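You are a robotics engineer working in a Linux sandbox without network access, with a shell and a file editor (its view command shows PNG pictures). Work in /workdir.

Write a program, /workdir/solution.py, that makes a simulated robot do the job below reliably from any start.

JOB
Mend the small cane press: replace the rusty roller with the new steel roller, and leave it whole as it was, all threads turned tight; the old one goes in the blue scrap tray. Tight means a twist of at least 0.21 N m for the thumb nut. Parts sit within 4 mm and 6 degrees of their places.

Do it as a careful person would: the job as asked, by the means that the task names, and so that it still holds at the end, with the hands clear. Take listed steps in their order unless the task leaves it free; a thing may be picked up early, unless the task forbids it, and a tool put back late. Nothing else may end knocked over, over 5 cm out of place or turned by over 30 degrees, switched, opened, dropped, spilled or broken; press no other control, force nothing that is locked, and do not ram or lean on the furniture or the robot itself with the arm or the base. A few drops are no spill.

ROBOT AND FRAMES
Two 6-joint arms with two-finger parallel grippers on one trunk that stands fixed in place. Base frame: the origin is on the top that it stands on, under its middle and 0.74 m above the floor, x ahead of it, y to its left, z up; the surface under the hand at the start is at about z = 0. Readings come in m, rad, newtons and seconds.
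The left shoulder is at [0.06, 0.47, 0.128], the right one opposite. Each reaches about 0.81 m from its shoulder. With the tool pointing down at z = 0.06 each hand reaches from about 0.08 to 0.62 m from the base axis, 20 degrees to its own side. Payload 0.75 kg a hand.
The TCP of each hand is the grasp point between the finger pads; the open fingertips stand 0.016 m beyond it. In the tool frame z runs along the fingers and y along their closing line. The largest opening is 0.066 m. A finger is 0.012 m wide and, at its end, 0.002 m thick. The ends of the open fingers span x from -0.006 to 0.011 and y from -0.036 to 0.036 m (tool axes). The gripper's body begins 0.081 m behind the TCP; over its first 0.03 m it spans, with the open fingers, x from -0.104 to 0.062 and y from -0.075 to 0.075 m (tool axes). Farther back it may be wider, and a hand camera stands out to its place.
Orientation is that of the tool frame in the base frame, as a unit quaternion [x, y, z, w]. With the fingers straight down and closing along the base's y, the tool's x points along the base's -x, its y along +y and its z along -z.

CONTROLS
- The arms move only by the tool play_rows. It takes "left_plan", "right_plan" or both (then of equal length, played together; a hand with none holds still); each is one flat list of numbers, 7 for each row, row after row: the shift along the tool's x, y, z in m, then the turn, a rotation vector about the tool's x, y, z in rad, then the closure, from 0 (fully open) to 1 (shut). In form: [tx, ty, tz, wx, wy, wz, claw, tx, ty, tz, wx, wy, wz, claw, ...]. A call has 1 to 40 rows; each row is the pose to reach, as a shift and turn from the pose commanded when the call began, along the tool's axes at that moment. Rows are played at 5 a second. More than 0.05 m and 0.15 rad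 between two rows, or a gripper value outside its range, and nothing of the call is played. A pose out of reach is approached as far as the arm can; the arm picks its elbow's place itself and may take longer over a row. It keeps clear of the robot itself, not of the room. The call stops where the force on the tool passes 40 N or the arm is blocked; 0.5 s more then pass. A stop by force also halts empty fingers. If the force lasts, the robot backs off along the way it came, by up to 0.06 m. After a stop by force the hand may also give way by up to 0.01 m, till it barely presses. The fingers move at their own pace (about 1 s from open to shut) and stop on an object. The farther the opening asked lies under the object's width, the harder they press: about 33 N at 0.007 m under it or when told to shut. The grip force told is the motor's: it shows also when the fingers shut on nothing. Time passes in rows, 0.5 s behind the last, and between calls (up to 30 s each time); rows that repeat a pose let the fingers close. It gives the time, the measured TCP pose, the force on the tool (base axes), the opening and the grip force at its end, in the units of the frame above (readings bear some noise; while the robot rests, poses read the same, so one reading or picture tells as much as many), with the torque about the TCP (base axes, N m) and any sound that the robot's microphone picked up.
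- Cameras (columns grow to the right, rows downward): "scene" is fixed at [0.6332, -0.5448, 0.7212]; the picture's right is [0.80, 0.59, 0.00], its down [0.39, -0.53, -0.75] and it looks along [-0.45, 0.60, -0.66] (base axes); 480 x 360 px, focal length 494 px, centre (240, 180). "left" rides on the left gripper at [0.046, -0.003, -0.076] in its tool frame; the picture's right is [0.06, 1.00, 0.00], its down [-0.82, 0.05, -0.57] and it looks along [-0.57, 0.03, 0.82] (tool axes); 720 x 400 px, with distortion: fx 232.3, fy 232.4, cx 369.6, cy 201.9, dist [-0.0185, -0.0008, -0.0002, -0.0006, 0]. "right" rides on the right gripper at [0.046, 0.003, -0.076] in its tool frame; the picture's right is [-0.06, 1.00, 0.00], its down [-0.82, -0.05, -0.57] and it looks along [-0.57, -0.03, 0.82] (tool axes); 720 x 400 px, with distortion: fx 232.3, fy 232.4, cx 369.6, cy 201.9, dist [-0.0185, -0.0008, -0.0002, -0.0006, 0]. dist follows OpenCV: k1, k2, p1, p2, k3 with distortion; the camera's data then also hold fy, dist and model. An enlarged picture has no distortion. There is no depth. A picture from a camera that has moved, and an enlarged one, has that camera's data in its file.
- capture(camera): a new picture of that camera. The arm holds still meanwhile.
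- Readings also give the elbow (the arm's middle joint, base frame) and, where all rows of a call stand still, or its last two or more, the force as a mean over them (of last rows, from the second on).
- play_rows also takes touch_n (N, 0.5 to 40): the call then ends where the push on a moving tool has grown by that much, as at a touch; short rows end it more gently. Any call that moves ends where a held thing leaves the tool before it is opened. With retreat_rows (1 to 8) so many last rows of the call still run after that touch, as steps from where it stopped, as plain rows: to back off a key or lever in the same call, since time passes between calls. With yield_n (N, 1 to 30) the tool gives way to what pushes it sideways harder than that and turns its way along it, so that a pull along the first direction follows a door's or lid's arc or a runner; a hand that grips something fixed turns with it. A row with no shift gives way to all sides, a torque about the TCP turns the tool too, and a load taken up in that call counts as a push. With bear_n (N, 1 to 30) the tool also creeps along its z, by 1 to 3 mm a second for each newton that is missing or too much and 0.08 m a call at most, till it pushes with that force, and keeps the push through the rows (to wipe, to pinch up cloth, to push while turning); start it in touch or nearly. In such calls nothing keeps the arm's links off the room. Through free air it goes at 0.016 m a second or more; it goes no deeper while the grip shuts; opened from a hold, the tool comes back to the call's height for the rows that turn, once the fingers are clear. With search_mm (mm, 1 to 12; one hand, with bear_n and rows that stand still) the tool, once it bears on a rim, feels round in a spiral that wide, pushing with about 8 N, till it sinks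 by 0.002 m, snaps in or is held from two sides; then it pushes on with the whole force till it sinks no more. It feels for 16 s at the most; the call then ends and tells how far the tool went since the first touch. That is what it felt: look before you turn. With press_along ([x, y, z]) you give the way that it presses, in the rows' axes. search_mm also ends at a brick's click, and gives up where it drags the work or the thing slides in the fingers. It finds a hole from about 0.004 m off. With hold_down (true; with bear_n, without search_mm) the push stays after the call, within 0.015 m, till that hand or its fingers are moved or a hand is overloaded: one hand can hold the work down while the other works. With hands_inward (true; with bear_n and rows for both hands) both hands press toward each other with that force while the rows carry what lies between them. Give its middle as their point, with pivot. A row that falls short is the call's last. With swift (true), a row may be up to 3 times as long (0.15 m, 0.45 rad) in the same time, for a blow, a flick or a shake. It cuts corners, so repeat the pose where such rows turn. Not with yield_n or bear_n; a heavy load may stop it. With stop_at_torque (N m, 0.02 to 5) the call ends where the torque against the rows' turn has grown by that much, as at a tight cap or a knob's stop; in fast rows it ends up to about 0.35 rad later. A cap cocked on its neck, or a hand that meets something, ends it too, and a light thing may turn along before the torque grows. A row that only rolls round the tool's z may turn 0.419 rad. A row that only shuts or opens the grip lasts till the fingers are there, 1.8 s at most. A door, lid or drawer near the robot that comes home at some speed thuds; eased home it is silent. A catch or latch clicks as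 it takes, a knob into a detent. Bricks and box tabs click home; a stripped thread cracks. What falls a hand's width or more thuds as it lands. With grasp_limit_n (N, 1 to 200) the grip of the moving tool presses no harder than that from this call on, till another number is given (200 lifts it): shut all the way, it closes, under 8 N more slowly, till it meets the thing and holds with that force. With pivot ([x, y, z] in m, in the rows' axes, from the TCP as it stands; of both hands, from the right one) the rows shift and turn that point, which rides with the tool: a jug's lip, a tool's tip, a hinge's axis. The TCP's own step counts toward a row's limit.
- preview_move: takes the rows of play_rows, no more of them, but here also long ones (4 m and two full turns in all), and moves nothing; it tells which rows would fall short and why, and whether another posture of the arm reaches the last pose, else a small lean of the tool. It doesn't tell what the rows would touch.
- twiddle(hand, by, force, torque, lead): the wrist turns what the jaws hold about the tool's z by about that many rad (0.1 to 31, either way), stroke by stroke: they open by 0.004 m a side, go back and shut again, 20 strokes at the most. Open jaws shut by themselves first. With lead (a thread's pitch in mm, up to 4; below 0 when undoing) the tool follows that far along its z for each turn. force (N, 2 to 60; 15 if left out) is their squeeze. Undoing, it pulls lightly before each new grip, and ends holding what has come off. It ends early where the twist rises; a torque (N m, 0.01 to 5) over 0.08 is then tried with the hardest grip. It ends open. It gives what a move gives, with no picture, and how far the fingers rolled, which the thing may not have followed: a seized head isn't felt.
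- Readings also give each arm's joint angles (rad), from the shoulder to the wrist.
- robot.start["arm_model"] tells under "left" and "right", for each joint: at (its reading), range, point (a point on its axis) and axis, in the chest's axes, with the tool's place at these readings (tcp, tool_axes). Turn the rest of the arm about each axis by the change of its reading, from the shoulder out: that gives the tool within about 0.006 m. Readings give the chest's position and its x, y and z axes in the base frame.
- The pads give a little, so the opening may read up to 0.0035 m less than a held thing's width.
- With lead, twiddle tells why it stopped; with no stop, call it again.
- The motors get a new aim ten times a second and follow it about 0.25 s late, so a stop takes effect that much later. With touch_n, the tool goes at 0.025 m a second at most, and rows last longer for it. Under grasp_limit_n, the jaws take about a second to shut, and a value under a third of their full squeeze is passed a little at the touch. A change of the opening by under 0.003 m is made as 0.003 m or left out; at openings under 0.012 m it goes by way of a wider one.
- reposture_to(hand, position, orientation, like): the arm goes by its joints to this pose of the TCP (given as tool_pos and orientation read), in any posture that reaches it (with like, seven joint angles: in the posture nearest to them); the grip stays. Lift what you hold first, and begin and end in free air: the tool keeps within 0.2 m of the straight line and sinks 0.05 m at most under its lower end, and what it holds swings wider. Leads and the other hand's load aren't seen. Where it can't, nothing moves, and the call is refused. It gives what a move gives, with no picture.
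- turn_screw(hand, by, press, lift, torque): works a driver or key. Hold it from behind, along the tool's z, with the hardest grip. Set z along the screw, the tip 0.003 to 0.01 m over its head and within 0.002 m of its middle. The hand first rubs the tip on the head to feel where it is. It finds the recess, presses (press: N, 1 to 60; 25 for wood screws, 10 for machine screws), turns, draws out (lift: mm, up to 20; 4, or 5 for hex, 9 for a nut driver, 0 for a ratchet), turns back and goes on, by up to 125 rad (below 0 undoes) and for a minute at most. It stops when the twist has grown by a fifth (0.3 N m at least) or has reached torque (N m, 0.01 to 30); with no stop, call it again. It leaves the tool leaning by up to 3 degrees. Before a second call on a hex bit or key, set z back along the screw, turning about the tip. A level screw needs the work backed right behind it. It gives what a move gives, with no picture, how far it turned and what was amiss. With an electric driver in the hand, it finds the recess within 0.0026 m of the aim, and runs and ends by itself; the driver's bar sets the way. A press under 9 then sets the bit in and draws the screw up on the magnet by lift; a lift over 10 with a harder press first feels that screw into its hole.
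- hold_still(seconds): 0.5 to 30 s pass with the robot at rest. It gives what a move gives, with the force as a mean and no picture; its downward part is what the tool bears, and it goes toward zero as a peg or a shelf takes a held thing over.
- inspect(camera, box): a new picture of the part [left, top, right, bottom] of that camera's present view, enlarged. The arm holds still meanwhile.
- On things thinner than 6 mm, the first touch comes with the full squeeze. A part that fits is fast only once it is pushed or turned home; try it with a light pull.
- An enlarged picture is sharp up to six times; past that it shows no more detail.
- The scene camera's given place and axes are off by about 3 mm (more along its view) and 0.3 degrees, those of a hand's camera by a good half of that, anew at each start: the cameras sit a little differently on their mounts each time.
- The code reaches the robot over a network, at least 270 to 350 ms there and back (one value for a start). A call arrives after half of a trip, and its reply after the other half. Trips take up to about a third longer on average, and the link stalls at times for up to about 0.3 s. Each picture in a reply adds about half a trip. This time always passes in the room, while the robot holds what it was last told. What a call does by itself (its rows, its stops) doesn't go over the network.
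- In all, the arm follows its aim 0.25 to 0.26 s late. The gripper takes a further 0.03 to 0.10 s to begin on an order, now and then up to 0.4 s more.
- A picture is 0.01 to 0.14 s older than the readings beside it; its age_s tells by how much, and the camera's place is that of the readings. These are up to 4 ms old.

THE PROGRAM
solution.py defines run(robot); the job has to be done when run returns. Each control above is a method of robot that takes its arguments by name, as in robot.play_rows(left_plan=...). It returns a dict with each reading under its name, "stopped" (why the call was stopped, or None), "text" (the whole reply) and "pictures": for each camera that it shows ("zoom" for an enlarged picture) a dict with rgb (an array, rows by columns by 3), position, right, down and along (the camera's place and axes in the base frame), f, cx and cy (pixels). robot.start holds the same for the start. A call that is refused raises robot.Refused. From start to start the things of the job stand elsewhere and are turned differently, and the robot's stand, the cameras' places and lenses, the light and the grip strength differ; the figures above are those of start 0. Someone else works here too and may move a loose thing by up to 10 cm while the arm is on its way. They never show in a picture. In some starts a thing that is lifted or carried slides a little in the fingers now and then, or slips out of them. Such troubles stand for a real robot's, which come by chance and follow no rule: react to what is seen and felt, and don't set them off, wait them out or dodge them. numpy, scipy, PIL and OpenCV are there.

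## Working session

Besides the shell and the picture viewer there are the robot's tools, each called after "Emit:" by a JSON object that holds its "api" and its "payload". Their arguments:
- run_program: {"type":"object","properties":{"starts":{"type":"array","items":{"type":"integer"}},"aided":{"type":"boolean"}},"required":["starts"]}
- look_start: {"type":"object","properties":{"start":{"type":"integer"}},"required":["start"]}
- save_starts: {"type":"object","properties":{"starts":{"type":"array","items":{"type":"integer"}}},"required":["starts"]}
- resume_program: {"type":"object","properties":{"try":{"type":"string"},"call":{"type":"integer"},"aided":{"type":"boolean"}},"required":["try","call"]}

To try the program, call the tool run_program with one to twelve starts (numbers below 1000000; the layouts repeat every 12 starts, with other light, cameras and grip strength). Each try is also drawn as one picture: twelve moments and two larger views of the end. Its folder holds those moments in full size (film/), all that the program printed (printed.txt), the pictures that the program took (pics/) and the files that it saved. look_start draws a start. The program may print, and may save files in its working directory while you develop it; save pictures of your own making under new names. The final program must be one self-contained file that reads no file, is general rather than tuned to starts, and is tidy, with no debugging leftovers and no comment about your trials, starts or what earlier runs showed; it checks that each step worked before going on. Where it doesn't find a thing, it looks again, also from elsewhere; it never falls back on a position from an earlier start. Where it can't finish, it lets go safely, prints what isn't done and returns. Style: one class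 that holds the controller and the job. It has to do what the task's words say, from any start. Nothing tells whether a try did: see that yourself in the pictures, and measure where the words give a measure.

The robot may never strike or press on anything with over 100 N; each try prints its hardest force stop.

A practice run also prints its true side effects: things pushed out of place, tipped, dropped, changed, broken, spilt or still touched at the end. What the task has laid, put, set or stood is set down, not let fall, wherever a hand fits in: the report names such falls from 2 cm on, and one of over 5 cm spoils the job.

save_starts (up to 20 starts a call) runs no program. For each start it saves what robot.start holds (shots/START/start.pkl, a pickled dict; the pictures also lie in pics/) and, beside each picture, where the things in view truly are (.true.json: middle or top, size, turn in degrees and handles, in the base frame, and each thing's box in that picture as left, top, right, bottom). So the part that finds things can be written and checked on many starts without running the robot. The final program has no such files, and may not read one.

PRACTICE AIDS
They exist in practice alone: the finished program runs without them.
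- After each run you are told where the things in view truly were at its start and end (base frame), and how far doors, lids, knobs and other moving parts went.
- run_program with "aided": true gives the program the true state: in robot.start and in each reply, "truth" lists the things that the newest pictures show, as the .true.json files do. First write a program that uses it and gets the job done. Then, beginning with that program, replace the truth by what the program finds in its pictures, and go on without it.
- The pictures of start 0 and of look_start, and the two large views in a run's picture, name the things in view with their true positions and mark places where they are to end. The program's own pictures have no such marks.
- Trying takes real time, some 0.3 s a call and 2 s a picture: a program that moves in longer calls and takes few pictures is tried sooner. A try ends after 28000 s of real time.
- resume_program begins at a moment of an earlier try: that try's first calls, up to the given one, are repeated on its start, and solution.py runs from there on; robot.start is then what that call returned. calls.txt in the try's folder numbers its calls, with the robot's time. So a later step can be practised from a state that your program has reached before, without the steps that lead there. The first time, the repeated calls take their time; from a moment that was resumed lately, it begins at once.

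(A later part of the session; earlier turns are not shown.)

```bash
        self.call("play_rows", **{hand + "_plan": [0, 0, 0, 0, 0, 0, 1 - NUT_OPENING / OPENING] * 2})
        self.set_fingers(hand, NUT_OPENING)
        return max(means)

    def screw_down(self, hand, name):
        """Runs a nut down its stud, tightens it, and looks whether it sits on the bridge."""
        thing = self.things[name]
        if self.gap(hand) > thing.width + 0.005 or self.working != hand:
            self.reach_for_nut(hand, name, -ROLL)
        for _ in range(12):
            self.regrip_nut(hand, name, -ROLL)
            if self.turn_nut(hand, name, 1, pace=0.15, stop_at_torque=0.12) and self.tighten(hand, name) > TIGHT:
                break
        else:
            raise Setback(f"the {name} does not get tight")
        self.move(hand, shift(z=0.04) @ self.tool(hand), 0.01)
        self.spot(hand, name)
        thing.tight = (thing.pose - thing.seat)[2, 3] < 0.002
        if not thing.tight:
            raise Setback(f"the {name} stands too high")

    # ------------------------------------------------------------ the job

    def take(self, hand, name):
        """Takes a part up; one that lies beyond the hand's reach is fetched by the other hand."""
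        thing = self.things[name]
        if thing.base == "table" and not self.reaches(hand, self.place(name) @ self.best_grip(hand, name)):
            hand = other_hand(hand)
        if not self.arms[hand].calibrated:
            self.calibrate(hand)
        if thing.kind == "nut" and thing.base == "press":
            self.unscrew(hand, name)
        else:
            self.pick(hand, name)

    def put(self, hand, name, base):
        thing = self.things[name]
        turns = [turn("z", k * 2 * np.pi / thing.symmetry) for k in range(thing.symmetry)]
        if base == "table":
            self.parking[name] = self.free_place(hand, name, self.parking.get(name, self.place(name)))
            self.set_down(hand, name, base, [self.parking[name] @ turned for turned in turns], 0)
        elif base == "rest":
            self.set_down(hand, name, base, [thing.notch], 0.014)
        elif base == "tray":
            self.set_down(hand, name, base, [turn("z", angle) @ at(0, -3, 4) @ thing.lies[0] for angle in (0, np.pi)], 0.035)
        elif thing.kind == "nut":
            self.put_on_stud(hand, name)
        else:
            self.set_down(hand, name, base, [thing.seat @ turned for turned in turns], thing.entry)

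    def is_on(self, name, base):
        """Whether a part is on a base, and in the press also whether it is in its seat or on its thread."""
        thing = self.things[name]
        if thing.base == base == "press":
            return thing.pose is thing.seat or thing.kind == "nut" and (thing.pose - thing.seat)[2, 3] < THREAD + 0.002
        return thing.base == base

    def advance(self, hand, name, base):
        """Does the next thing that a part needs on its way to a base; tells whether nothing more is needed."""
        thing = self.things[name]
        self.seek_lost(hand)
        if thing.base in HANDS:
            ready = thing.base == hand and not (base == "press" and self.askew(name))
            self.put(thing.base, name, base if ready else thing.shelf)
        elif not self.is_on(name, base):
            self.take(hand, name)
        elif thing.kind == "nut" and base == "press" and not thing.tight:
            self.screw_down(hand, name)
        else:
            return True
        return False

    def recover(self, name):
        """After a setback, finds out whether the part is still held and raises the hand."""
        thing, hand = self.things[name], self.working
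        self.send(hand, [self.joints(hand)] * 6, touching=True)
        if thing.base == hand and self.gap(hand) < thing.width - 0.006:
            self.note(name, "table", self.place(name))
            thing.lost = True
        if thing.base != hand:
            self.set_fingers(hand, min(max(self.gap(hand), thing.width) + 0.012, OPENING))
        self.lift(hand, 0.008)
        if thing.base == hand:
            self.check_hold(hand, name)

    def transfer(self, hand, name, base):
        """Takes a part to its place on a base, going on from whatever a setback has left."""
        problem = None
        for _ in range(20):
            try:
                if problem:
                    self.recover(name)
                    problem = None
                if self.advance(hand, name, base):
                    return
            except Setback as setback:
                problem = setback
        raise problem or Setback(f"the {name} does not stay in its place")

    def mend(self):
        self.survey()
        while self.steps:
            self.transfer(*self.steps[0])
            self.steps.pop(0)
        for hand in HANDS:
            self.go_home(hand)

    def withdraw(self):
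        """Sets down whatever is still held and takes the hands away."""
        for hand in (self.working, other_hand(self.working)):
            for name in self.riders(hand):
                for base in (self.things[name].shelf, "table"):
                    with suppress(Setback):
                        if self.things[name].base == hand:
                            self.lift(hand, 0.008)
                            self.put(hand, name, base)
            with suppress(Setback):
                if self.riders(hand):
                    self.lower(hand, at_height(self.tool(hand), 0.02))
            with suppress(Setback):
                self.set_fingers(hand, min(self.gap(hand) + 0.015, OPENING))
                self.go_home(hand)


def run(robot):
    mender = PressMender(robot)
    try:
        mender.mend()
        print("The press is mended and the rusty roller lies in the scrap tray.")
    except Setback as problem:
        mender.withdraw()
        print(f"Gave up because {problem}. Not done:", ", ".join(f"{name} to the {base}" for _, name, base in mender.steps) or "hands home")
EOF
cat > z_debug.py <<'EOF'


import pickle, os, time, functools
np.set_printoptions(precision=2, suppress=True, linewidth=200)
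_n = [0, 0]
_log = open("trace.txt", "w")
_fits = []
TRUE = {"new roller": "new steel roller", "top roller": "dark top roller", "rusty roller": "rusty roller", "bridge": "press bridge", "front nut": "thumb nut",
        "back nut": "thumb nut", "rest": "roller rest", "tray": "blue scrap tray"}
def trace(*a):
    print(f"[{_n[1]}]", *a, file=_log, flush=True)
def twist_text(x):
    return f"{(x[:3]*1000).round(1)} {np.degrees(x[3:]).round(1)}"
def rel(m, pose):
    P = m.place("press")
    return ((pose[:3, 3] - (0 if P is None else P[:3, 3])) / MM).round(1)
def snap(name, view, f):
    im = np.asarray(view.rgb)[..., ::-1].copy()
    if f is not None:
        for u in f.edges.pixels: cv2.circle(im, tuple(np.round(u * 16).astype(int)), 12, (255, 0, 255), -1, cv2.LINE_AA, 4)
        name += "_%02d" % (f.fit * 100)
    _n[0] += 1
    cv2.imwrite(f"s{_n[1]:03d}_{_n[0]:03d}_{name.replace(' ', '')}.jpg", im)
_locate = locate
def locate(view, *a, **k):
    f = _locate(view, *a, **k); _fits.append((view, f)); del _fits[:-40]
    return f
def hook(name):
    def deco(fn):
        orig = getattr(PressMender, name)
        setattr(PressMender, name, lambda self, *a, **k: fn(self, functools.partial(orig, self, *a, **k), *a, **k))
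    return deco
@hook("call")
def _(m, go, control, **k):
    _n[1] += 1
    r = go()
    extra = [l for l in r["text"].split("\n") if not l.startswith(("left_", "right_", "chest", "time_s", "left joints allow", "right joints allow")) and "it has an f" not in l and l.strip()]
    if extra or r["stopped"]: trace("   *", control, "t=%.0f" % r["time_s"], extra)
    if control == "inspect" and os.path.exists("/workdir/dev/KEEP"): checkpoint(m, None)
    return r
@hook("play")
def _(m, go, hand, poses, **k):
    try: return go()
    finally: trace("play", hand, len(poses), "to", rel(m, poses[-1]), "miss", twist_text(to_twist(inverse(poses[-1]) @ m.tool(hand))), "F", m.reading[hand + "_wrist_force"], "gap %.1f" % (m.gap(hand) / MM),
                   "at", rel(m, m.tool(hand)))
@hook("roll_to")
def _(m, go, hand, *a, **k):
    start = m.wrist(hand); r = go()
    trace("roll", hand, "%.2f -> %.2f" % (start, m.wrist(hand)), "gap %.1f" % (m.gap(hand) / MM), "at", rel(m, m.tool(hand)), r[hand + "_wrist_force"], r[hand + "_wrist_torque"])
    return r
@hook("sight")
def _(m, go, view, name, guesses, *a):
    del _fits[:]; best = go()
    shown = best or max((f for _, f in _fits if f and hasattr(f, "paint")), key=lambda f: f.fit, default=None)
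    snap(name, view, shown)
    if shown is None: trace("sight", view.camera, name, "none", truth(m, name))
    else: trace("sight", view.camera, name, "" if best else "REJECTED", "fit %.2f paint %.2f len %d" % (shown.fit, shown.paint, shown.length), "at", rel(m, shown.place), "yaw %.1f" % (heading(shown.place) / DEG),
          "off " + twist_text(to_twist(inverse(guesses[0]) @ shown.place)) if len(guesses) == 1 else "", truth(m, name))
    return best
@hook("find_fingers")
def _(m, go, hand):
    before = m.arms[hand].to_tool
    try: go()
    finally: snap("fingers", *_fits[-1]); trace("fingers", hand, twist_text(to_twist(inverse(before) @ m.arms[hand].to_tool)), _fits[-1][1] and _fits[-1][1].fit)
@hook("check_press")
def _(m, go, hand):
    before = m.tool(hand); ok = go(); f = _fits[-1][1]; snap("press", *_fits[-1])
    trace("press", hand, "ok" if ok else "NOT FOUND", f and "fit %.2f len %d" % (f.fit, f.length), "change", twist_text(to_twist(inverse(before) @ m.tool(hand))))
    return ok
@hook("check_hold")
def _(m, go, hand, name):
    t = m.things[name]; before = t.pose; del _fits[:]
    try: go()
    finally:
        f = _fits[-1][1]; snap("held " + name, *_fits[-1])
        trace("held", name, f and "fit %.2f n %d" % (f.fit, len(_fits)), "change", twist_text(to_twist(t.pose @ inverse(before))), "now", (apply(t.pose, np.multiply(t.grip, MM)) / MM).round(1), "tilt %.1f" % (m.tilt(name) / DEG),
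              "at", rel(m, m.place(name)), truth(m, name))
@hook("let_down")
def _(m, go, hand, name, place, *a):
    try: go()
    finally:
        if "truth" in m.start: m.look_at("scene", name)
        trace("ended", name, "%.1f" % ((m.place(name) - place)[2, 3] / MM), rel(m, m.place(name)), truth(m, name))
@hook("tighten")
def _(m, go, hand, name):
    n = _n[1]; r = go(); trace("tightened", name, "%.2f" % r, "calls", _n[1] - n)
    return r
@hook("advance")
def _(m, go, hand, name, base):
    try: done = go()
    except Setback as e:
        trace("SETBACK", e, truth(m, name)); checkpoint(m, "setback"); raise
    if not done: checkpoint(m, f"{name} on {m.things[name].base}")
    return done
@hook("recover")
def _(m, go, name):
    try: go()
    except Setback as e:
        trace("SETBACK in recover", e); raise
@hook("survey")
def _(m, go):
    go(); trace("parking", {k: rel(m, v) for k, v in m.parking.items()}); checkpoint(m, "survey")
def truth(self, name):
    out = [t for t in self.reading.get("truth", []) if t["name"] == TRUE.get(name, name)]
    press = [t["centre"] for t in self.start.get("truth", []) if t["name"] == "press bridge"]
    zero = np.array(press[0]) * (1, 1, 0) if press else 0
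    return " ".join(f"T{((t['centre'] - zero) * 1000).round().astype(int)}/{t['yaw']:.0f}/{t['tilt']}" for t in out)
def checkpoint(m, name=""):
    d = {k: v for k, v in m.__dict__.items() if k not in ("robot", "start", "palm")}
    d["reading"] = {k: v for k, v in d["reading"].items() if k != "pictures"}
    d["things"] = {n: {k: getattr(t, k) for k in ("base", "pose", "lost", "tight") if hasattr(t, k)} for n, t in m.things.items()}
    d["start"] = {k: v for k, v in m.start.items() if k != "pictures"}
    d["start"]["pictures"] = {c: {k: (v.shape if k == "rgb" else v) for k, v in p.items()} for c, p in m.start["pictures"].items()}
    pickle.dump((d, _n[1]), open(f"{'st' if name is None else 'ck'}{_n[1]:03d}.pkl", "wb"))
    if name is not None: trace("checkpoint", name, "t=%.0f" % m.reading["time_s"], "cpu %.0f" % time.process_time())
def restore(robot, run, n, kind="ck"):
    m = PressMender.__new__(PressMender)
    d, _n[1] = pickle.load(open(f"/workdir/runs/{run}/{kind}{n:03d}.pkl", "rb"))
    things = catalogue()
    for name, v in d["things"].items():
        things[name].__dict__.update(v if isinstance(v, dict) else dict(base=v[0], pose=v[1]))
        t = things[name]
        if t.base == "press" and t.kind != "nut" and np.allclose(t.pose, t.seat): t.pose = t.seat
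    for p in d["start"]["pictures"].values(): p["rgb"] = np.zeros(p["rgb"], np.uint8)
    for arm in d["arms"].values(): arm.__dict__.setdefault("calibrated", True)
    m.working, m.steps = "right", list(STEPS)
    m.__dict__.update(d); m.robot, m.things, m.palm = robot, things, shape(palm_solids())
    return m
EOF
: > x_none.py; ./build.sh x_none.py && wc -l ../solution.py
cat > t26.py <<'EOF'
from off import *
import re
for i in (0,3,7,9,10):
    run=f'016_start{i}'; txt=open(f'/workdir/runs/{run}/trace.txt').read()
    ns=[int(n) for n in re.findall(r"\[(\d+)\] press \w+ fit",txt)]
    new=[int(n) for n in re.findall(r"\[(\d+)\] sight right new roller.*at \[ *[\d.]+ +-?[\d.]+ +[56]\d\.",txt)]
    todo=[(ns[4],'back nut'),(ns[10],'front nut'),(ns[12],'bridge'),(ns[13],'bridge'),(ns[14],'top roller'),(ns[15],'top roller'),(ns[16],'rusty roller'),(ns[17],'rusty roller')]+[(n,'new roller') for n in new]
    for n,name in todo:
        m,v=state(run,n); t=m.things[name]
        if t.base!='press': print('skip',n,name); continue
        _log=sys.stdout
        m.sight_on(v,name,'press',[t.pose])
EOF
time python3 t26.py | sed -E 's/ at \[[^]]*\] yaw [-0-9.]+//; s/ T\[.*//; s/  */ /g' | sort -k4,5 | cut -c1-120
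```

```text
1514 ../solution.py
sight right bridge fit 0.80 paint 0.99 len 751 off [0.3 0.1 0.2] [-0. -0.1 0.1]
sight right bridge fit 0.81 paint 0.99 len 759 off [-0.1 -0.3 -0. ] [-0. -0. -0.1]
sight right bridge fit 0.83 paint 0.99 len 855 off [-0.2 -0.1 0. ] [-0. -0.1 0.1]
sight right bridge fit 0.84 paint 0.99 len 755 off [-0. -0.2 -0.2] [-0. -0. 0.]
sight right bridge fit 0.84 paint 0.99 len 873 off [ 0.3 0.3 -0.1] [-0.1 -0.1 0.1]
sight right bridge fit 0.86 paint 0.99 len 738 off [-0. -0. -0.1] [0. 0. 0.]
sight right bridge fit 0.86 paint 0.99 len 863 off [-0.1 0.3 -0.2] [-0.1 -0. 0. ]
sight right bridge fit 0.87 paint 0.99 len 860 off [-0.2 0.3 -0.2] [-0.2 0. 0. ]
sight right bridge fit 0.88 paint 0.99 len 720 off [-0.3 0.1 0. ] [-0.1 0.1 0. ]
sight right bridge fit 0.88 paint 0.99 len 859 off [ 0.3 0.9 -0.2] [-0.2 -0. 0. ]
sight left back nut fit 0.75 paint 0.99 len 284 off [-0.2 0.1 0.9] [ 0. -0. -0.1]
sight left back nut fit 0.77 paint 0.98 len 285 off [ 0.3 -0.1 0.5] [ 0. 0.1 -0.4]
sight left back nut fit 0.81 paint 0.98 len 283 off [-0.1 0.1 0.2] [ 0. -0. -0.4]
sight left back nut fit 0.81 paint 0.99 len 279 off [0. 0.2 0.6] [-0. 0. 0.2]
sight left back nut fit 0.83 paint 0.99 len 285 off [-0. -0.1 0.4] [ 0. -0. 0.1]
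sight right front nut fit 0.71 paint 0.98 len 347 off [0.6 0.1 0.5] [-0. 0.2 0.1]
sight right front nut fit 0.75 paint 0.97 len 347 off [ 0.1 -0.1 0.7] [-0. 0.1 -0. ]
sight right front nut fit 0.77 paint 0.97 len 351 off [ 0.3 -0.1 0.4] [-0. 0.1 -0.1]
sight right front nut fit 0.78 paint 0.97 len 355 off [-0.4 -0.3 0. ] [-0.1 0. -0. ]
sight right front nut fit 0.80 paint 0.97 len 353 off [ 0.3 -0.1 0.1] [-0. 0.1 0. ]
sight left rusty roller fit 0.77 paint 0.79 len 554 off [ 0.4 -0.9 -0.3] [-0.2 -0. 0.1]
sight left rusty roller fit 0.83 paint 0.83 len 545 off [ 0.1 -0.5 -0.3] [-0.4 -0. -0. ]
sight left rusty roller fit 0.89 paint 0.78 len 530 off [ 0.1 0.8 -0.1] [-0.9 -0. 0. ]
sight left rusty roller fit 0.89 paint 0.81 len 537 off [0.5 0.5 0.1] [-0.8 -0. 0.1]
sight left rusty roller fit 0.90 paint 0.74 len 372 off [-0.3 -0.4 -0.4] [-1. 0. -0.]
sight left rusty roller fit 0.91 paint 0.78 len 352 off [ 0.1 -0.1 -0.1] [-0.9 -0. 0. ]
sight left rusty roller fit 0.91 paint 0.79 len 378 off [ 0.1 -0.3 -0. ] [-0.6 -0. -0. ]
sight left rusty roller fit 0.93 paint 0.76 len 365 off [ 0.2 -0.5 -0.3] [-0.9 -0. 0. ]
sight left rusty roller fit 0.95 paint 0.82 len 552 off [0.2 0.8 0.3] [-0.5 -0. 0. ]
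sight left rusty roller fit 0.97 paint 0.76 len 361 off [ 0.2 -0.2 0.3] [-0.3 -0. 0. ]
sight right new roller fit 0.51 paint 0.50 len 652 off [-2.1 -0.9 -1.3] [-0.1 0.2 0.1]
sight right new roller fit 0.57 paint 0.54 len 646 off [-1.8 1. 0.9] [ 0.2 0.2 -0.1]
sight right new roller fit 0.70 paint 0.50 len 536 off [-0.6 -0.9 -9.4] [-0.2 0.1 0.1]
sight right new roller fit 0.74 paint 0.50 len 610 off [-0.8 0.3 -9.8] [0.2 0.1 0.1]
sight right new roller fit 0.82 paint 0.59 len 662 off [ 0.2 -0. 0.3] [ 0.1 -0. -0. ]
sight right top roller fit 0.62 paint 0.85 len 755 off [-0.1 -1.6 -0.4] [0.6 0. 0.2]
sight right top roller fit 0.62 paint 0.87 len 497 off [ 0.1 0.3 -2. ] [ 0.8 -0. 0.2]
sight right top roller fit 0.65 paint 0.89 len 724 off [-0. -2. -0.8] [0.4 0. 0.3]
sight right top roller fit 0.66 paint 0.90 len 480 off [-0.2 0.4 -1.2] [0.7 0. 0.4]
sight right top roller fit 0.67 paint 0.86 len 685 off [-0.1 -2.3 -0.9] [0.1 0. 0.4]
sight right top roller fit 0.69 paint 0.88 len 681 off [-0.4 -2.1 -0.9] [0. 0. 0.3]
sight right top roller fit 0.71 paint 0.85 len 717 off [-0.1 -1.9 -0.6] [0.3 0. 0.3]
sight right top roller fit 0.74 paint 0.90 len 494 off [-0.1 0.3 -0.7] [ 0.6 -0. 0.3]
sight right top roller fit 0.79 paint 0.87 len 499 off [-0. 0.1 -0.5] [ 0.3 -0. 0.2]
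sight right top roller fit 0.79 paint 0.89 len 495 off [-0. 0.3 -0.8] [ 0.3 -0. 0.3]
real	0m18.263s
user	0m30.418s
sys	0m0.660s
```

```bash
cd /workdir/dev && wc -l *.py | tail -50 && cat build.sh && cat a_core.py b_models.py
```

```text
   122 a_core.py
   123 b_models.py
    42 ba0.py
    44 base0.py
   249 c_vision.py
    85 d_arm.py
   333 e_ctl.py
   474 f_job.py
    46 fitgeo.py
    38 fitrest.py
    42 geo0.py
    25 geo1.py
    16 geo2.py
    20 kin.py
    14 mont.py
    29 off.py
    12 t1.py
    18 t10.py
    19 t11.py
    28 t12.py
    17 t13.py
    15 t14.py
    12 t15.py
    17 t16.py
    10 t17.py
    10 t18.py
     8 t19.py
    19 t2.py
     9 t20.py
     9 t21.py
    15 t22.py
     8 t23.py
    32 t24.py
    25 t25.py
    12 t26.py
    21 t3.py
    18 t4.py
    26 t5.py
    27 t6.py
    42 t7.py
     8 t8.py
     9 t9.py
    34 util.py
   101 vis0.py
    30 x_depth.py
     8 x_exp.py
     0 x_none.py
    28 x_nut.py
   128 z_debug.py
  2477 total
#!/bin/bash
cd /workdir/dev; cat a_core.py b_models.py c_vision.py d_arm.py e_ctl.py $(ls f_*.py 2>/dev/null) z_debug.py "$@" > ../solution.py; python3 -m py_compile ../solution.py
"""Mend the cane press: swap the rusty roller for the new one and close the press again."""
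from contextlib import suppress
from types import SimpleNamespace as Record

import cv2
import numpy as np
from scipy.spatial import ConvexHull
from scipy.spatial.transform import Rotation

MM, DEG = 1e-3, np.pi / 180


# ---------------------------------------------------------------- poses (4 x 4) and twists (shift, rotation vector)

def frame(position=(0, 0, 0), axes=None):
    pose = np.eye(4)
    pose[:3, 3] = position
    if axes is not None:
        pose[:3, :3] = axes
    return pose


def turn(axis, angle):
    return frame(axes=Rotation.from_euler(axis, angle).as_matrix())


def shift(x=0.0, y=0.0, z=0.0):
    return frame((x, y, z))


def at(x, y, z):
    """A shift given in mm."""
    return frame(np.array([x, y, z]) * MM)


def inverse(pose):
    return frame(-pose[:3, :3].T @ pose[:3, 3], pose[:3, :3].T)


def apply(pose, points):
    return np.asarray(points) @ pose[:3, :3].T + pose[:3, 3]


def from_twist(twist):
    return frame(twist[:3], Rotation.from_rotvec(twist[3:]).as_matrix())


def to_twist(pose):
    return np.r_[pose[:3, 3], Rotation.from_matrix(pose[:3, :3]).as_rotvec()]


def heading(pose):
    return np.arctan2(pose[1, 0], pose[0, 0])


def adjoint(pose):
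    axes = pose[:3, :3]
    return np.block([[axes, np.cross(pose[:3, 3], axes.T).T], [np.zeros((3, 3)), axes]])


def spread(pose, millimetres, degrees):
    """Covariance of a pose that is unsure by so much along and about its own axes, alike or axis by axis."""
    root = adjoint(pose) * np.r_[np.ones(3) * millimetres * MM, np.ones(3) * degrees * DEG]
    return root @ root.T


def carry(pose, covariance):
    return adjoint(pose) @ covariance @ adjoint(pose).T


# ---------------------------------------------------------------- shapes, as unions of convex solids given in mm

GREEN, DARK, BLUE, RUST, WOOD, STEEL, BRASS, PLAIN = range(8)


def box(x0, x1, y0, y1, z0, z1, radius=0):
    bevel = ((1, 0.414, 0.414), (0.414, 1, 0.414), (0.414, 0.414, 1)) if radius else ((0, 0, 0),)
    return np.array([(x + sx * radius * (a - 1), y + sy * radius * (b - 1), z + sz * radius * (c - 1))
                     for x, sx in ((x0, -1), (x1, 1)) for y, sy in ((y0, -1), (y1, 1))
                     for z, sz in ((z0, -1), (z1, 1)) for a, b, c in bevel], float)


def rod(axis, centre, radius, start, end, sides=20):
    angle = np.arange(sides) * 2 * np.pi / sides
    ring = np.c_[np.cos(angle), np.sin(angle)] * radius * 2 / (1 + np.cos(np.pi / sides)) + centre
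    return np.vstack([np.insert(ring, axis, a, 1) for a in (start, end)])


def slab(outline_xz, y0, y1):
    return np.array([(x, y, z) for x, z in outline_xz for y in (y0, y1)], float)


def moved(solids, pose):
    return [(apply(pose, points * MM) / MM, paint, weight) for points, paint, weight in solids]


def shape(solids):
    """Planes and edges of (points, paint, weight of its edges) solids; one of weight 0 only hides."""
    planes, edges, normals, owner, corners = [], [], [], [], []
    for index, (points, _, _) in enumerate(solids):
        hull = ConvexHull(np.asarray(points) * MM)
        faces, first = hull.equations, sum(map(len, corners))
        planes.append(faces[np.unique(np.round(faces, 5) + 0.0, axis=0, return_index=True)[1]])
        for i, (triangle, neighbours) in enumerate(zip(hull.simplices, hull.neighbors)):
            for corner, j in enumerate(neighbours):
                if j > i and faces[i, :3] @ faces[j, :3] < 0.9999:
                    edges.append(np.delete(triangle, corner) + first)
                    normals.append((faces[i, :3], faces[j, :3]))
                    owner.append(index)
        corners.append(hull.points)
    normals = np.array(normals)
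    return Record(planes=np.vstack(planes), starts=np.cumsum([0] + [len(p) for p in planes[:-1]]), solids=corners,
                  corners=np.vstack(corners), edges=np.array(edges), normals=normals, owner=np.array(owner),
                  sharp=(normals[:, 0] * normals[:, 1]).sum(1) < 0.66, paint=np.array([s[1] for s in solids]),
                  weight=np.array([s[2] for s in solids], float))


def clearance(body, pose, points):
    """A low estimate of how far the nearest of some points lies outside a shape."""
    heights = apply(inverse(pose), points) @ body.planes[:, :3].T + body.planes[:, 3]
    return np.maximum.reduceat(heights, body.starts, 1).min()


def press_solids():
    """The frame of the press: z up from the table, y along the rollers toward the hand wheel."""
    solids = [(box(-60, 60, -85, 115, 0, 12, 2), GREEN, 1), (box(47.6, 49.6, -51.4, 51.4, 13, 35.4), PLAIN, 1),
              (box(-49.6, 47.6, -51.4, 51.4, 12, 35.3), PLAIN, 0), (rod(1, (-34, 55), 30, 94, 104, 12), GREEN, 0),
              (rod(1, (-34, 55), 9, 60, 100, 8), STEEL, 0), (rod(1, (-20, 72), 8, 100, 136, 8), DARK, 0),
              (box(-12, 12, -107, -85, 0, 3), GREEN, 1), (box(-12, 12, 115, 137, 0, 3), GREEN, 1),
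              (rod(2, (0, -97), 4.5, 3, 6, 12), STEEL, 1), (rod(2, (0, 127), 4.5, 3, 6, 12), STEEL, 1)]
    for side in (1, -1):
        faces = (52 * side, 64 * side)
        solids += [(slab([(-46, 12), (46, 12), (41.3, 60), (-41.3, 60)], *faces), GREEN, 1)]
        for s in (1, -1):
            solids += [(slab([(6.4 * s, 60), (41.3 * s, 60), (36 * s, 114), (6.4 * s, 114)], *faces), GREEN, 1),
                       (slab([(8.4 * s, 114), (36 * s, 114), (36 * s, 142), (11.4 * s, 142), (8.4 * s, 137)], *faces), GREEN, 1)]
        stud = (-24 * side, 58 * side)
        solids += [(np.vstack([rod(2, stud, 3.9, 142, 166.7, 12), rod(2, stud, 2.9, 166.7, 167.7, 12)]), STEEL, 1)]
    return solids


def roller_solids(journal, paint, gear_paint):
    barrel = np.vstack([rod(1, (0, 0), 22.35, -48, 48, 24), rod(1, (0, 0), 20.4, -50, 50, 24)])
    return [(barrel, paint, 1), (rod(1, (0, 0), journal, -70.2, 68.3, 16), paint, 1),
            (rod(1, (0, 0), 24.2, 68.3, 78.3), gear_paint, 0.3)]


def bridge_solids():
    """The origin is the middle of the plate's upper face."""
    tongue = [(-5.4, -25.3), (5.4, -25.3), (7.7, -19), (-7.7, -19), (7.7, -8), (-7.7, -8)]
    return [(box(-36, 36, -72, 72, -8, 0), GREEN, 1), (box(-7.8, 7.8, -17.8, 17.8, -3, 26, 2.9), GREEN, 1),
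            (slab(tongue, 52, 64), BRASS, 1), (slab(tongue, -64, -52), BRASS, 1),
            (rod(2, (24, -58), 4.9, -1, 0.05, 16), PLAIN, 1), (rod(2, (-24, 58), 4.9, -1, 0.05, 16), PLAIN, 1)]


def nut_solids():
    """The origin is the middle of the hub's foot."""
    lobes = [np.array([(15.5 * np.cos(a), 15.5 * np.sin(a), z) for lobe in range(first, 360, 60)
                       for a in (lobe + np.array([-2.2, 2.2])) * DEG for z in (9.6, 24)]) for first in (0, 30)]
    return [(six, DARK, 0.7) for six in lobes] + [(rod(2, (0, 0), 8.7, 0, 9.6), BRASS, 0.5), (rod(2, (0, 0), 4.4, 23, 24.05), PLAIN, 1)]


def rest_solids():
    """The origin is under its middle; x points to the notch of the new roller."""
    solids = [(box(-105, 105, -70.3, 66.3, 0, 5.4), WOOD, 1)]
    for rail in ((53.3, 63), (-63, -53.3)):
        solids += [(box(-100, 100, *rail, 5.4, 29.8), WOOD, 1)]
        solids += [(box(notch + 9 * s, notch + 20 * s, *rail, 29.8, 40.8), WOOD, 1) for notch in (-78, 0, 78) for s in (1, -1)]
    return solids


def tray_solids():
    arc = np.linspace(0, np.pi / 2, 4)
    return [(np.array([(sx * (55 - inset + 10 * np.cos(a)), sy * (90 - inset + 10 * np.sin(a)), z) for inset, z in ((4, 0), (0, 35))
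                       for sx in (1, -1) for sy in (1, -1) for a in arc]), BLUE, 1)]


def trunk_solids():
    """The robot's pole and the feet of its arms."""
    solids = [(rod(2, (0, 0), 50, 0, 90, 12), PLAIN, 0), (rod(2, (0, 0), 20, 0, 600, 8), PLAIN, 0)]
    return solids + [(rod(2, (60, y), radius, 0, top, 12), DARK, 0) for y in (-470, 470) for radius, top in ((105, 12), (60, 160))]


def finger_solids(gap):
    """The two fingers in the tool's frame."""
    wedge = ((14.8, (-1.9, 8.1), (0, 1.6)), (-35, (-20, 17.7), (5, 24.7)))
    root = ((-35, (-23, 24), (5, 26)), (-62, (-31, 28), (5, 28)))
    return [(np.array([(x, side * (gap / MM / 2 + y), z) for z, xs, ys in part for x in xs for y in ys]), DARK, weight)
            for side in (1, -1) for part, weight in ((wedge, 1), (root, 0))]


def palm_solids():
    """The gripper's body in the tool's frame: rail, camera housing, camera and wrist."""
    return [(box(*size), DARK, 0) for size in ((-33, 33, -75, 75, -111, -70), (-104, -30, -22, 22, -145, -81),
                                               (33, 62, -9, 9, -95, -74), (-35, 35, -35, 35, -220, -111))]


def hand_points(gap):
    """Points all over the hand, for checking that it has room."""
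    shares = np.linspace(0, 1, 7)[:, None, None, None]
    return np.vstack([np.unique((shares * points + (1 - shares) * points[:, None]).reshape(-1, 3).round(), axis=0)
                      for points, _, _ in finger_solids(gap) + palm_solids()[:3]]) * MM


def fixture(solids, paint, symmetry, pose=None):
    return Record(kind="fixture", solids=solids, paint=paint, symmetry=symmetry, base="table", pose=pose, lies=[np.eye(4)])


def roller(journal, paint, gear_paint, height, notch, leeway):
    return Record(kind="roller", solids=roller_solids(journal, paint, gear_paint), paint=paint, symmetry=1, weight=3.0,
                  base="press", pose=at(0, 0, height), seat=at(0, 0, height), entry=(164 - height) * MM,
                  grip=(0, 1, 1), width=41.8 * MM, play=((3, 0.08, 3.5), (0.1, 2.5, 0.12)), leeway=leeway,
                  shelf="rest", notch=at(notch, 0, 30 + journal), lies=[at(0, 0, 23.5) @ turn("x", 1.4 * DEG)])


def bridge():
    return Record(kind="bridge", solids=bridge_solids(), paint=GREEN, symmetry=2, weight=1.0,
                  base="press", pose=at(0, 0, 150), seat=at(0, 0, 150), entry=27 * MM,
                  grip=(0, 0, 19), width=15.4 * MM, play=((3, 0.3, 3.5), (0.4, 2.5, 0.5)), leeway=(8, 8),
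                  shelf="table", lies=[at(0, 0, 25.3)] + [at(0, 0, 24.7) @ turn("y", tip * DEG) for tip in (-29.5, 29.5)])


def nut(x, y):
    return Record(kind="nut", solids=nut_solids(), paint=DARK, symmetry=12, weight=0.3,
                  base="press", pose=at(x, y, 150), seat=at(x, y, 150), entry=19 * MM,
                  grip=(0, 0, 23), width=29.5 * MM, play=((3, 0.3, 3.5), (1, 3, 9)), leeway=(3, 4),
                  shelf="table", lies=[np.eye(4)], tight=True)


def catalogue():
    """All things, each with the base that it is on and its pose there; the lies are the ways it can rest on the table.

    A part's seat is its pose in the press, its entry how far above that it may first touch, and its shelf where it waits
    meanwhile. Its play is how it can shift and turn in the fingers, and its leeway how far it may have done so and still
    be fitted, both in mm and degrees."""
    things = {"press": fixture(press_solids(), GREEN, 1), "tray": fixture(tray_solids(), BLUE, 2),
              "rest": fixture(rest_solids(), WOOD, 1), "trunk": fixture(trunk_solids(), DARK, 1, np.eye(4)),
              "rusty roller": roller(6, RUST, RUST, 66, -78, (4, 4)), "new roller": roller(6, STEEL, STEEL, 66, 78, (4, 4)),
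              "top roller": roller(8, DARK, BRASS, 116, 0, (8, 8)), "bridge": bridge(),
              "front nut": nut(24, -58), "back nut": nut(-24, 58)}
    things["new roller"].base, things["new roller"].pose = "rest", things["new roller"].notch
    for thing in things.values():
        thing.shape, thing.lost = shape(thing.solids), False
        thing.unpainted = shape([(points, PLAIN, weight) for points, _, weight in thing.solids])
    return things
```

```bash
cd /workdir/dev && cat c_vision.py
```

```text
# ---------------------------------------------------------------- finding a shape in a picture

CELL = 0.005
TABLE = np.stack(np.meshgrid(np.arange(0, 0.5, CELL), np.arange(-0.55, 0.55, CELL), 0.0, indexing="ij"), -1)[:, :, 0]


def ramp(value, low, high):
    return np.clip((value - low) / (high - low), 0, 1)


def camera_pose(picture):
    axes = np.array([picture["right"], picture["down"], picture["along"]], float).T
    return frame(picture["position"], Rotation.from_matrix(axes).as_matrix())


def make_view(picture, table=None):
    """A picture without distortion, with its camera and one map for each telling paint.

    Paints are told by how they differ from the table; its colour is taken from this picture unless it is given."""
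    rgb = np.asarray(picture["rgb"], np.float32) / 255
    view = Record(f=picture["f"], centre=np.array([picture["cx"], picture["cy"]]) - 0.5, size=np.array(rgb.shape[1::-1]),
                  pose=camera_pose(picture), tone=np.sqrt(cv2.GaussianBlur(rgb, (0, 0), 0.6) + 0.01), rgb=picture["rgb"])
    red, green, blue = np.moveaxis(np.log(cv2.GaussianBlur(rgb, (0, 0), 1.0) + 0.04), 2, 0)
    colour = np.dstack([np.maximum(red, green), red - green, green - blue])
    if table is None:
        samples, inside = on_table(view, colour, TABLE[:70, 30:-30])
        samples = samples[inside & (samples[..., 1] > 0.03) & (samples[..., 2] > 0.1)]
        table = np.median(samples[samples[:, 0] > np.percentile(samples[:, 0], 95) - 0.5], 0)
    light, redness, yellowness = np.moveaxis(colour - table.astype(np.float32), 2, 0)
    is_green = ramp(np.minimum(table[1] - 0.2 - colour[..., 1], colour[..., 2]), 0.02, 0.2)
    is_blue = ramp(-colour[..., 2], 0.10, 0.30)
    drab = (1 - is_green) * (1 - is_blue)
    is_rust = ramp(-light, 0.1, 0.45) * ramp(redness, 0.08, 0.17)
    is_dark = ramp(-light, 0.4, 0.75) * drab * (1 - ramp(redness, 0.02, 0.1))
    is_wood = ramp(redness, 0.025, 0.075) * ramp(yellowness, -0.08, 0.02)
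    is_steel = ramp(-redness, 0.03, 0.1) * ramp(light, -0.6, -0.3) * drab
    view.cues = np.dstack([is_green, is_dark, is_blue, is_rust, is_wood, is_steel]).astype(np.float32)
    view.bare = ((np.abs(redness) < 0.07) & (np.abs(yellowness) < 0.16) & (light > -0.55)).astype(np.float32)
    view.table = table
    return view


def on_table(view, image, points):
    """What a map of the picture shows at a grid of points, and which of them lie within it."""
    pixels = project(view, apply(inverse(view.pose), points))
    return sample(image, pixels), (pixels > 0).all(2) & (pixels < view.size).all(2)


def project(view, points):
    return points[..., :2] / np.maximum(points[..., 2:], 1e-3) * view.f + view.centre


def rays(view, pixels):
    return np.concatenate([(pixels - view.centre) / view.f, np.ones(pixels.shape[:-1] + (1,))], -1)


def sample(image, pixels):
    pixels = pixels.astype(np.float32)
    return cv2.remap(image, pixels[..., 0], pixels[..., 1], cv2.INTER_LINEAR, borderMode=cv2.BORDER_REPLICATE)


def cast(scene, directions):
    """Depth, paint and normal of what each ray meets first among (shape, pose in the camera)."""
    depth, paint, normal = np.full(len(directions), 9.0), np.full(len(directions), -1), np.zeros((len(directions), 3))
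    for body, pose in scene:
        normals = body.planes[:, :3] @ pose[:3, :3].T
        slope = (directions @ normals.T).astype(np.float32)
        slope[slope == 0] = 1e-9
        reach = (normals @ pose[:3, 3] - body.planes[:, 3]).astype(np.float32) / slope
        entries = np.where(slope < 0, reach, -9)
        enter = np.maximum.reduceat(entries, body.starts, 1)
        enter[(enter > np.minimum.reduceat(np.where(slope > 0, reach, 9), body.starts, 1)) | (enter < 0)] = 9
        first = enter.min(1)
        hit = first < depth
        depth[hit], paint[hit] = first[hit], body.paint[enter[hit].argmin(1)]
        normal[hit] = normals[np.abs(entries[hit] - first[hit, None]).argmin(1)]
    return depth, paint, normal


def outline(view, body, pose, others=(), count=500, margin=-3):
    """Points on the visible edges of a shape, with their normals in the picture and the paint on both sides."""
    corners = apply(pose, body.corners)
    a, b = corners[body.edges[:, 0]], corners[body.edges[:, 1]]
    front = np.einsum("efk,ek->ef", body.normals @ pose[:3, :3].T, a) < 0
    drawn = (front[:, 0] != front[:, 1]) | (body.sharp & front.any(1))
    drawn &= (body.weight[body.owner] > 0) & (a[:, 2] > 0.01) & (b[:, 2] > 0.01)
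    if not drawn.any():
        return None
    a, b, weight, rounded = a[drawn], b[drawn], body.weight[body.owner[drawn]], ~body.sharp[drawn]
    along = project(view, b) - project(view, a)
    length = np.hypot(*along.T) + 1e-9
    run = np.cumsum(np.minimum(length, 900))
    step = np.clip(run[-1] / (2 * count), 1.5, 4000 / count)
    marks = np.arange(0, run[-1], step)
    edge = np.searchsorted(run, marks)
    points = b[edge] + (a - b)[edge] * ((run[edge] - marks) / np.minimum(length, 900)[edge])[:, None]
    pixels = project(view, points)
    inside = (pixels > -margin).all(1) & (pixels < view.size - 1 + margin).all(1)
    edge, points, pixels = edge[inside], points[inside], pixels[inside]
    normal = np.c_[-along[edge, 1], along[edge, 0]] / length[edge, None]
    probes = np.vstack([pixels, pixels - 2 * normal, pixels + 2 * normal])
    depth, paint, facing = (x.reshape((3, len(edge)) + x.shape[1:])
                            for x in cast([(body, pose), *others], rays(view, probes)))
    slack = 0.0007 + points[:, 2] * 8 / view.f
    seen = (paint[1] != paint[2]) | ((facing[1] * facing[2]).sum(1) < 0.8) | (np.abs(depth[1] - depth[2]) > 3 * slack)
    seen &= (depth[0] > points[:, 2] - 0.0007) & (np.minimum(depth[1], depth[2]) > points[:, 2] - slack - 0.01 * rounded[edge])
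    if seen.sum() < 12:
        return None
    sign = (paint[2, seen, None] == np.arange(6)) * 1.0 - (paint[1, seen, None] == np.arange(6))
    plain = np.where(paint[1, seen] == paint[2, seen], 0.4, 1.0)
    return Record(points=points[seen], pixels=pixels[seen], normal=normal[seen], sign=sign, step=step,
                  weight=weight[edge[seen]] * plain)


def normal_jacobian(view, points, normal):
    """Pixels by which points move along their normals for each twist of the shape in the camera's frame."""
    slope = np.c_[normal, -(normal * points[:, :2]).sum(1) / points[:, 2]] * view.f / points[:, 2:]
    return np.c_[slope, np.cross(points, slope)]


def contrast(tone_step, cue_step, sign):
    """From 0 to 1: how much a step in the picture looks like the edge that is expected there."""
    plain = np.minimum(np.linalg.norm(tone_step, axis=-1) / 0.12, 1)
    told = np.clip((cue_step * sign).sum(-1) * 1.5, -0.3, 1)
    return np.where(sign.any(-1), 0.35 * plain + 0.65 * told, 0.7 * plain)


def search(view, edges, covariance, tries=2500):
    """The twist within the covariance that lays the edges best on the picture, by a beam search from coarse to fine."""
    random = np.random.default_rng(1)
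    rows = np.vstack([normal_jacobian(view, edges.points, np.tile(n, (len(edges.points), 1))) for n in np.eye(2)])
    motion = rows.T @ rows / len(rows)
    stiffness = np.linalg.inv(covariance)
    reach = np.sqrt(np.trace(motion @ covariance))
    extent = np.sqrt(np.linalg.eigvalsh(np.cov(edges.pixels.T))[0])
    scale = float(np.clip(min(reach / 2.5, extent / 2.5), 1.2, 10))
    twists = np.vstack([np.zeros(6), random.normal(size=(tries, 6)) @ np.linalg.cholesky(covariance).T * 1.2])
    while True:
        tone, cues = (cv2.GaussianBlur(m, (0, 0), 0.6 * scale) for m in (view.tone, view.cues))
        root = np.linalg.cholesky(np.linalg.inv(stiffness + 3 * motion / scale ** 2))
        for _ in range(3):
            moved = edges.points @ Rotation.from_rotvec(twists[:, 3:]).as_matrix().transpose(0, 2, 1)
            pixels = project(view, moved + twists[:, None, :3])
            before, behind = pixels - scale * edges.normal, pixels + scale * edges.normal
            score = contrast(sample(tone, behind) - sample(tone, before), sample(cues, behind) - sample(cues, before),
                             edges.sign) @ edges.weight / edges.weight.sum()
            score -= 0.004 * np.einsum("ki,ij,kj->k", twists, stiffness, twists)
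            beam = []
            for twist in twists[np.argsort(-score)[:300]]:
                if len(beam) < 12 and all((twist - b) @ motion @ (twist - b) > (0.5 * scale) ** 2 for b in beam):
                    beam.append(twist)
            parents = np.repeat(beam, np.r_[100, 50, np.full(10, 25)][:len(beam)], 0)
            twists = np.vstack([beam, parents + random.normal(size=parents.shape) @ root.T])
        if scale < 1.6:
            return beam[0]
        scale /= 1.6


def match(view, edges, reach):
    """For each edge point, how far along its normal the picture's edge lies, and how clear that is."""
    offsets = np.arange(-reach - 2, reach + 3)
    tangent = edges.normal[:, ::-1] * (1, -1)
    lines = [edges.pixels[:, None] + offsets[:, None] * edges.normal[:, None] + s * tangent[:, None] for s in (-1.5, 0, 1.5)]
    tone, cues = (sum(sample(m, line) for line in lines) / 3 for m in (view.tone, view.cues))
    slope = np.linalg.norm(tone[:, 2:] - tone[:, :-2], axis=2)
    middle = slope[:, 1:-1]
    told = np.clip(((cues[:, 4:] - cues[:, :-4]) * edges.sign[:, None]).sum(2) * 1.5, -0.3, 1)
    merit = ((middle >= slope[:, :-2]) & (middle > slope[:, 2:])) * np.minimum(middle, 0.15) ** 0.7 * (0.4 + told)
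    merit *= np.exp(-0.5 * (offsets[2:-2] / (0.6 * reach)) ** 2)
    index, best = np.arange(len(merit)), merit.argmax(1)
    left, peak, right = (slope[index, best + k] for k in range(3))
    offset = offsets[best + 2] + 0.5 * (left - right) / np.minimum(left - 2 * peak + right, -1e-6)
    clear = ramp(peak, 0.012, 0.06) * (merit[index, best] > 0)
    return np.where(clear > 0, offset, 0), clear


def locate(view, body, guess, covariance, others=(), tries=2500):
    """Pose of a shape in the camera's frame near a guess, with its covariance and the share of edges that fit."""
    edges = outline(view, body, guess, others, 160)
    if edges is None:
        return None
    pose = from_twist(search(view, edges, covariance, tries)) @ guess
    stiffness = np.linalg.inv(covariance)
    for reach in (5, 3, 2, 2):
        edges = outline(view, body, pose, others)
        if edges is None:
            return None
        offset, clear = match(view, edges, reach)
        rows, strayed, step = normal_jacobian(view, edges.points, edges.normal), to_twist(pose @ inverse(guess)), np.zeros(6)
        for _ in range(4):
            miss = offset - rows @ step
            weight = edges.weight * clear / (1 + (miss / (0.35 * reach)) ** 2) ** 2 * min(edges.step / 6, 1)
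            information = rows.T @ (rows * weight[:, None])
            step = np.linalg.solve(information + stiffness, rows.T @ (weight * offset) - stiffness @ strayed)
        pose = from_twist(step) @ pose
    fit = (edges.weight * ramp(clear, 0, 0.5) * (np.abs(miss) < 0.8)).sum() / edges.weight.sum()
    return Record(pose=pose, information=information / 4, covariance=np.linalg.inv(information / 4 + stiffness), fit=fit,
                  length=edges.weight.sum() * edges.step, edges=edges)


def depth_map(view, scene, step=6):
    """Depth of the known shapes at every few pixels."""
    pixels = np.dstack(np.meshgrid(*(np.arange(0, n + step, step) for n in view.size)))
    return cast(scene, rays(view, pixels.reshape(-1, 2)))[0].reshape(pixels.shape[:2]).astype(np.float32), step


def sweep(view, body, stances, low, high, others, grid):
    """The likeliest poses of a shape that has one of the stances anywhere between two corners of the table."""
    to_camera, (hidden, step), blurred, best = inverse(view.pose), depth_map(view, others), {}, []
    counts = np.maximum(np.ceil(np.subtract(high, low) / 0.15), 1).astype(int)
    cell = np.subtract(high, low) / counts
    offsets = np.dstack(np.meshgrid(*(np.arange(-c / 2, c / 2, grid) + grid / 2 for c in cell), 0)).reshape(-1, 3)
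    for index in np.ndindex(*counts):
        middle = shift(*(low + (np.array(index) + 0.5) * cell))
        distance = (to_camera @ middle)[2, 3]
        if distance < 0.04:
            continue
        scale = 1.5 ** np.clip(np.round(np.log(0.7 * grid * view.f / distance) / np.log(1.5)), 1, 7)
        if scale not in blurred:
            blurred[scale] = [cv2.GaussianBlur(m, (0, 0), 0.6 * scale) for m in (view.tone, view.cues)]
        tone, cues = blurred[scale]
        for stance in stances:
            edges = outline(view, body, to_camera @ middle @ stance, count=70, margin=np.inf)
            if edges is None:
                continue
            points = edges.points + (offsets @ to_camera[:3, :3].T)[:, None]
            pixels = project(view, points)
            before, behind = pixels - scale * edges.normal, pixels + scale * edges.normal
            score = contrast(sample(tone, behind) - sample(tone, before), sample(cues, behind) - sample(cues, before), edges.sign)
            seen = (pixels > 0).all(2) & (pixels < view.size).all(2) & (sample(hidden, pixels / step) > points[..., 2])
            score = np.where(seen, score, 0.15) @ edges.weight / edges.weight.sum()
            best += [(score[k], shift(*offsets[k]) @ middle @ stance) for k in np.argsort(-score)[:3]]
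    kept = []
    for _, pose in sorted(best, key=lambda entry: -entry[0]):
        if len(kept) < 8 and all(np.abs(apply(pose, body.corners) - apply(k, body.corners)).max() > 3 * grid for k in kept):
            kept.append(pose)
    return kept


def painted(view, body, pose, paint, others):
    """How well, from 0 to 1, the visible faces of one paint show it in the picture."""
    pixels = np.clip(project(view, apply(pose, body.corners)), 0, view.size - 1)
    pixels = np.dstack(np.meshgrid(*np.linspace(pixels.min(0), pixels.max(0), 32).T))
    directions = rays(view, pixels.reshape(-1, 2))
    depth, paints, _ = cast([(body, pose)], directions)
    seen = (paints == paint) & (depth < cast(others, directions)[0])
    return float(sample(view.cues[..., paint], pixels).ravel()[seen].mean()) if seen.sum() > 8 else 0.0
```

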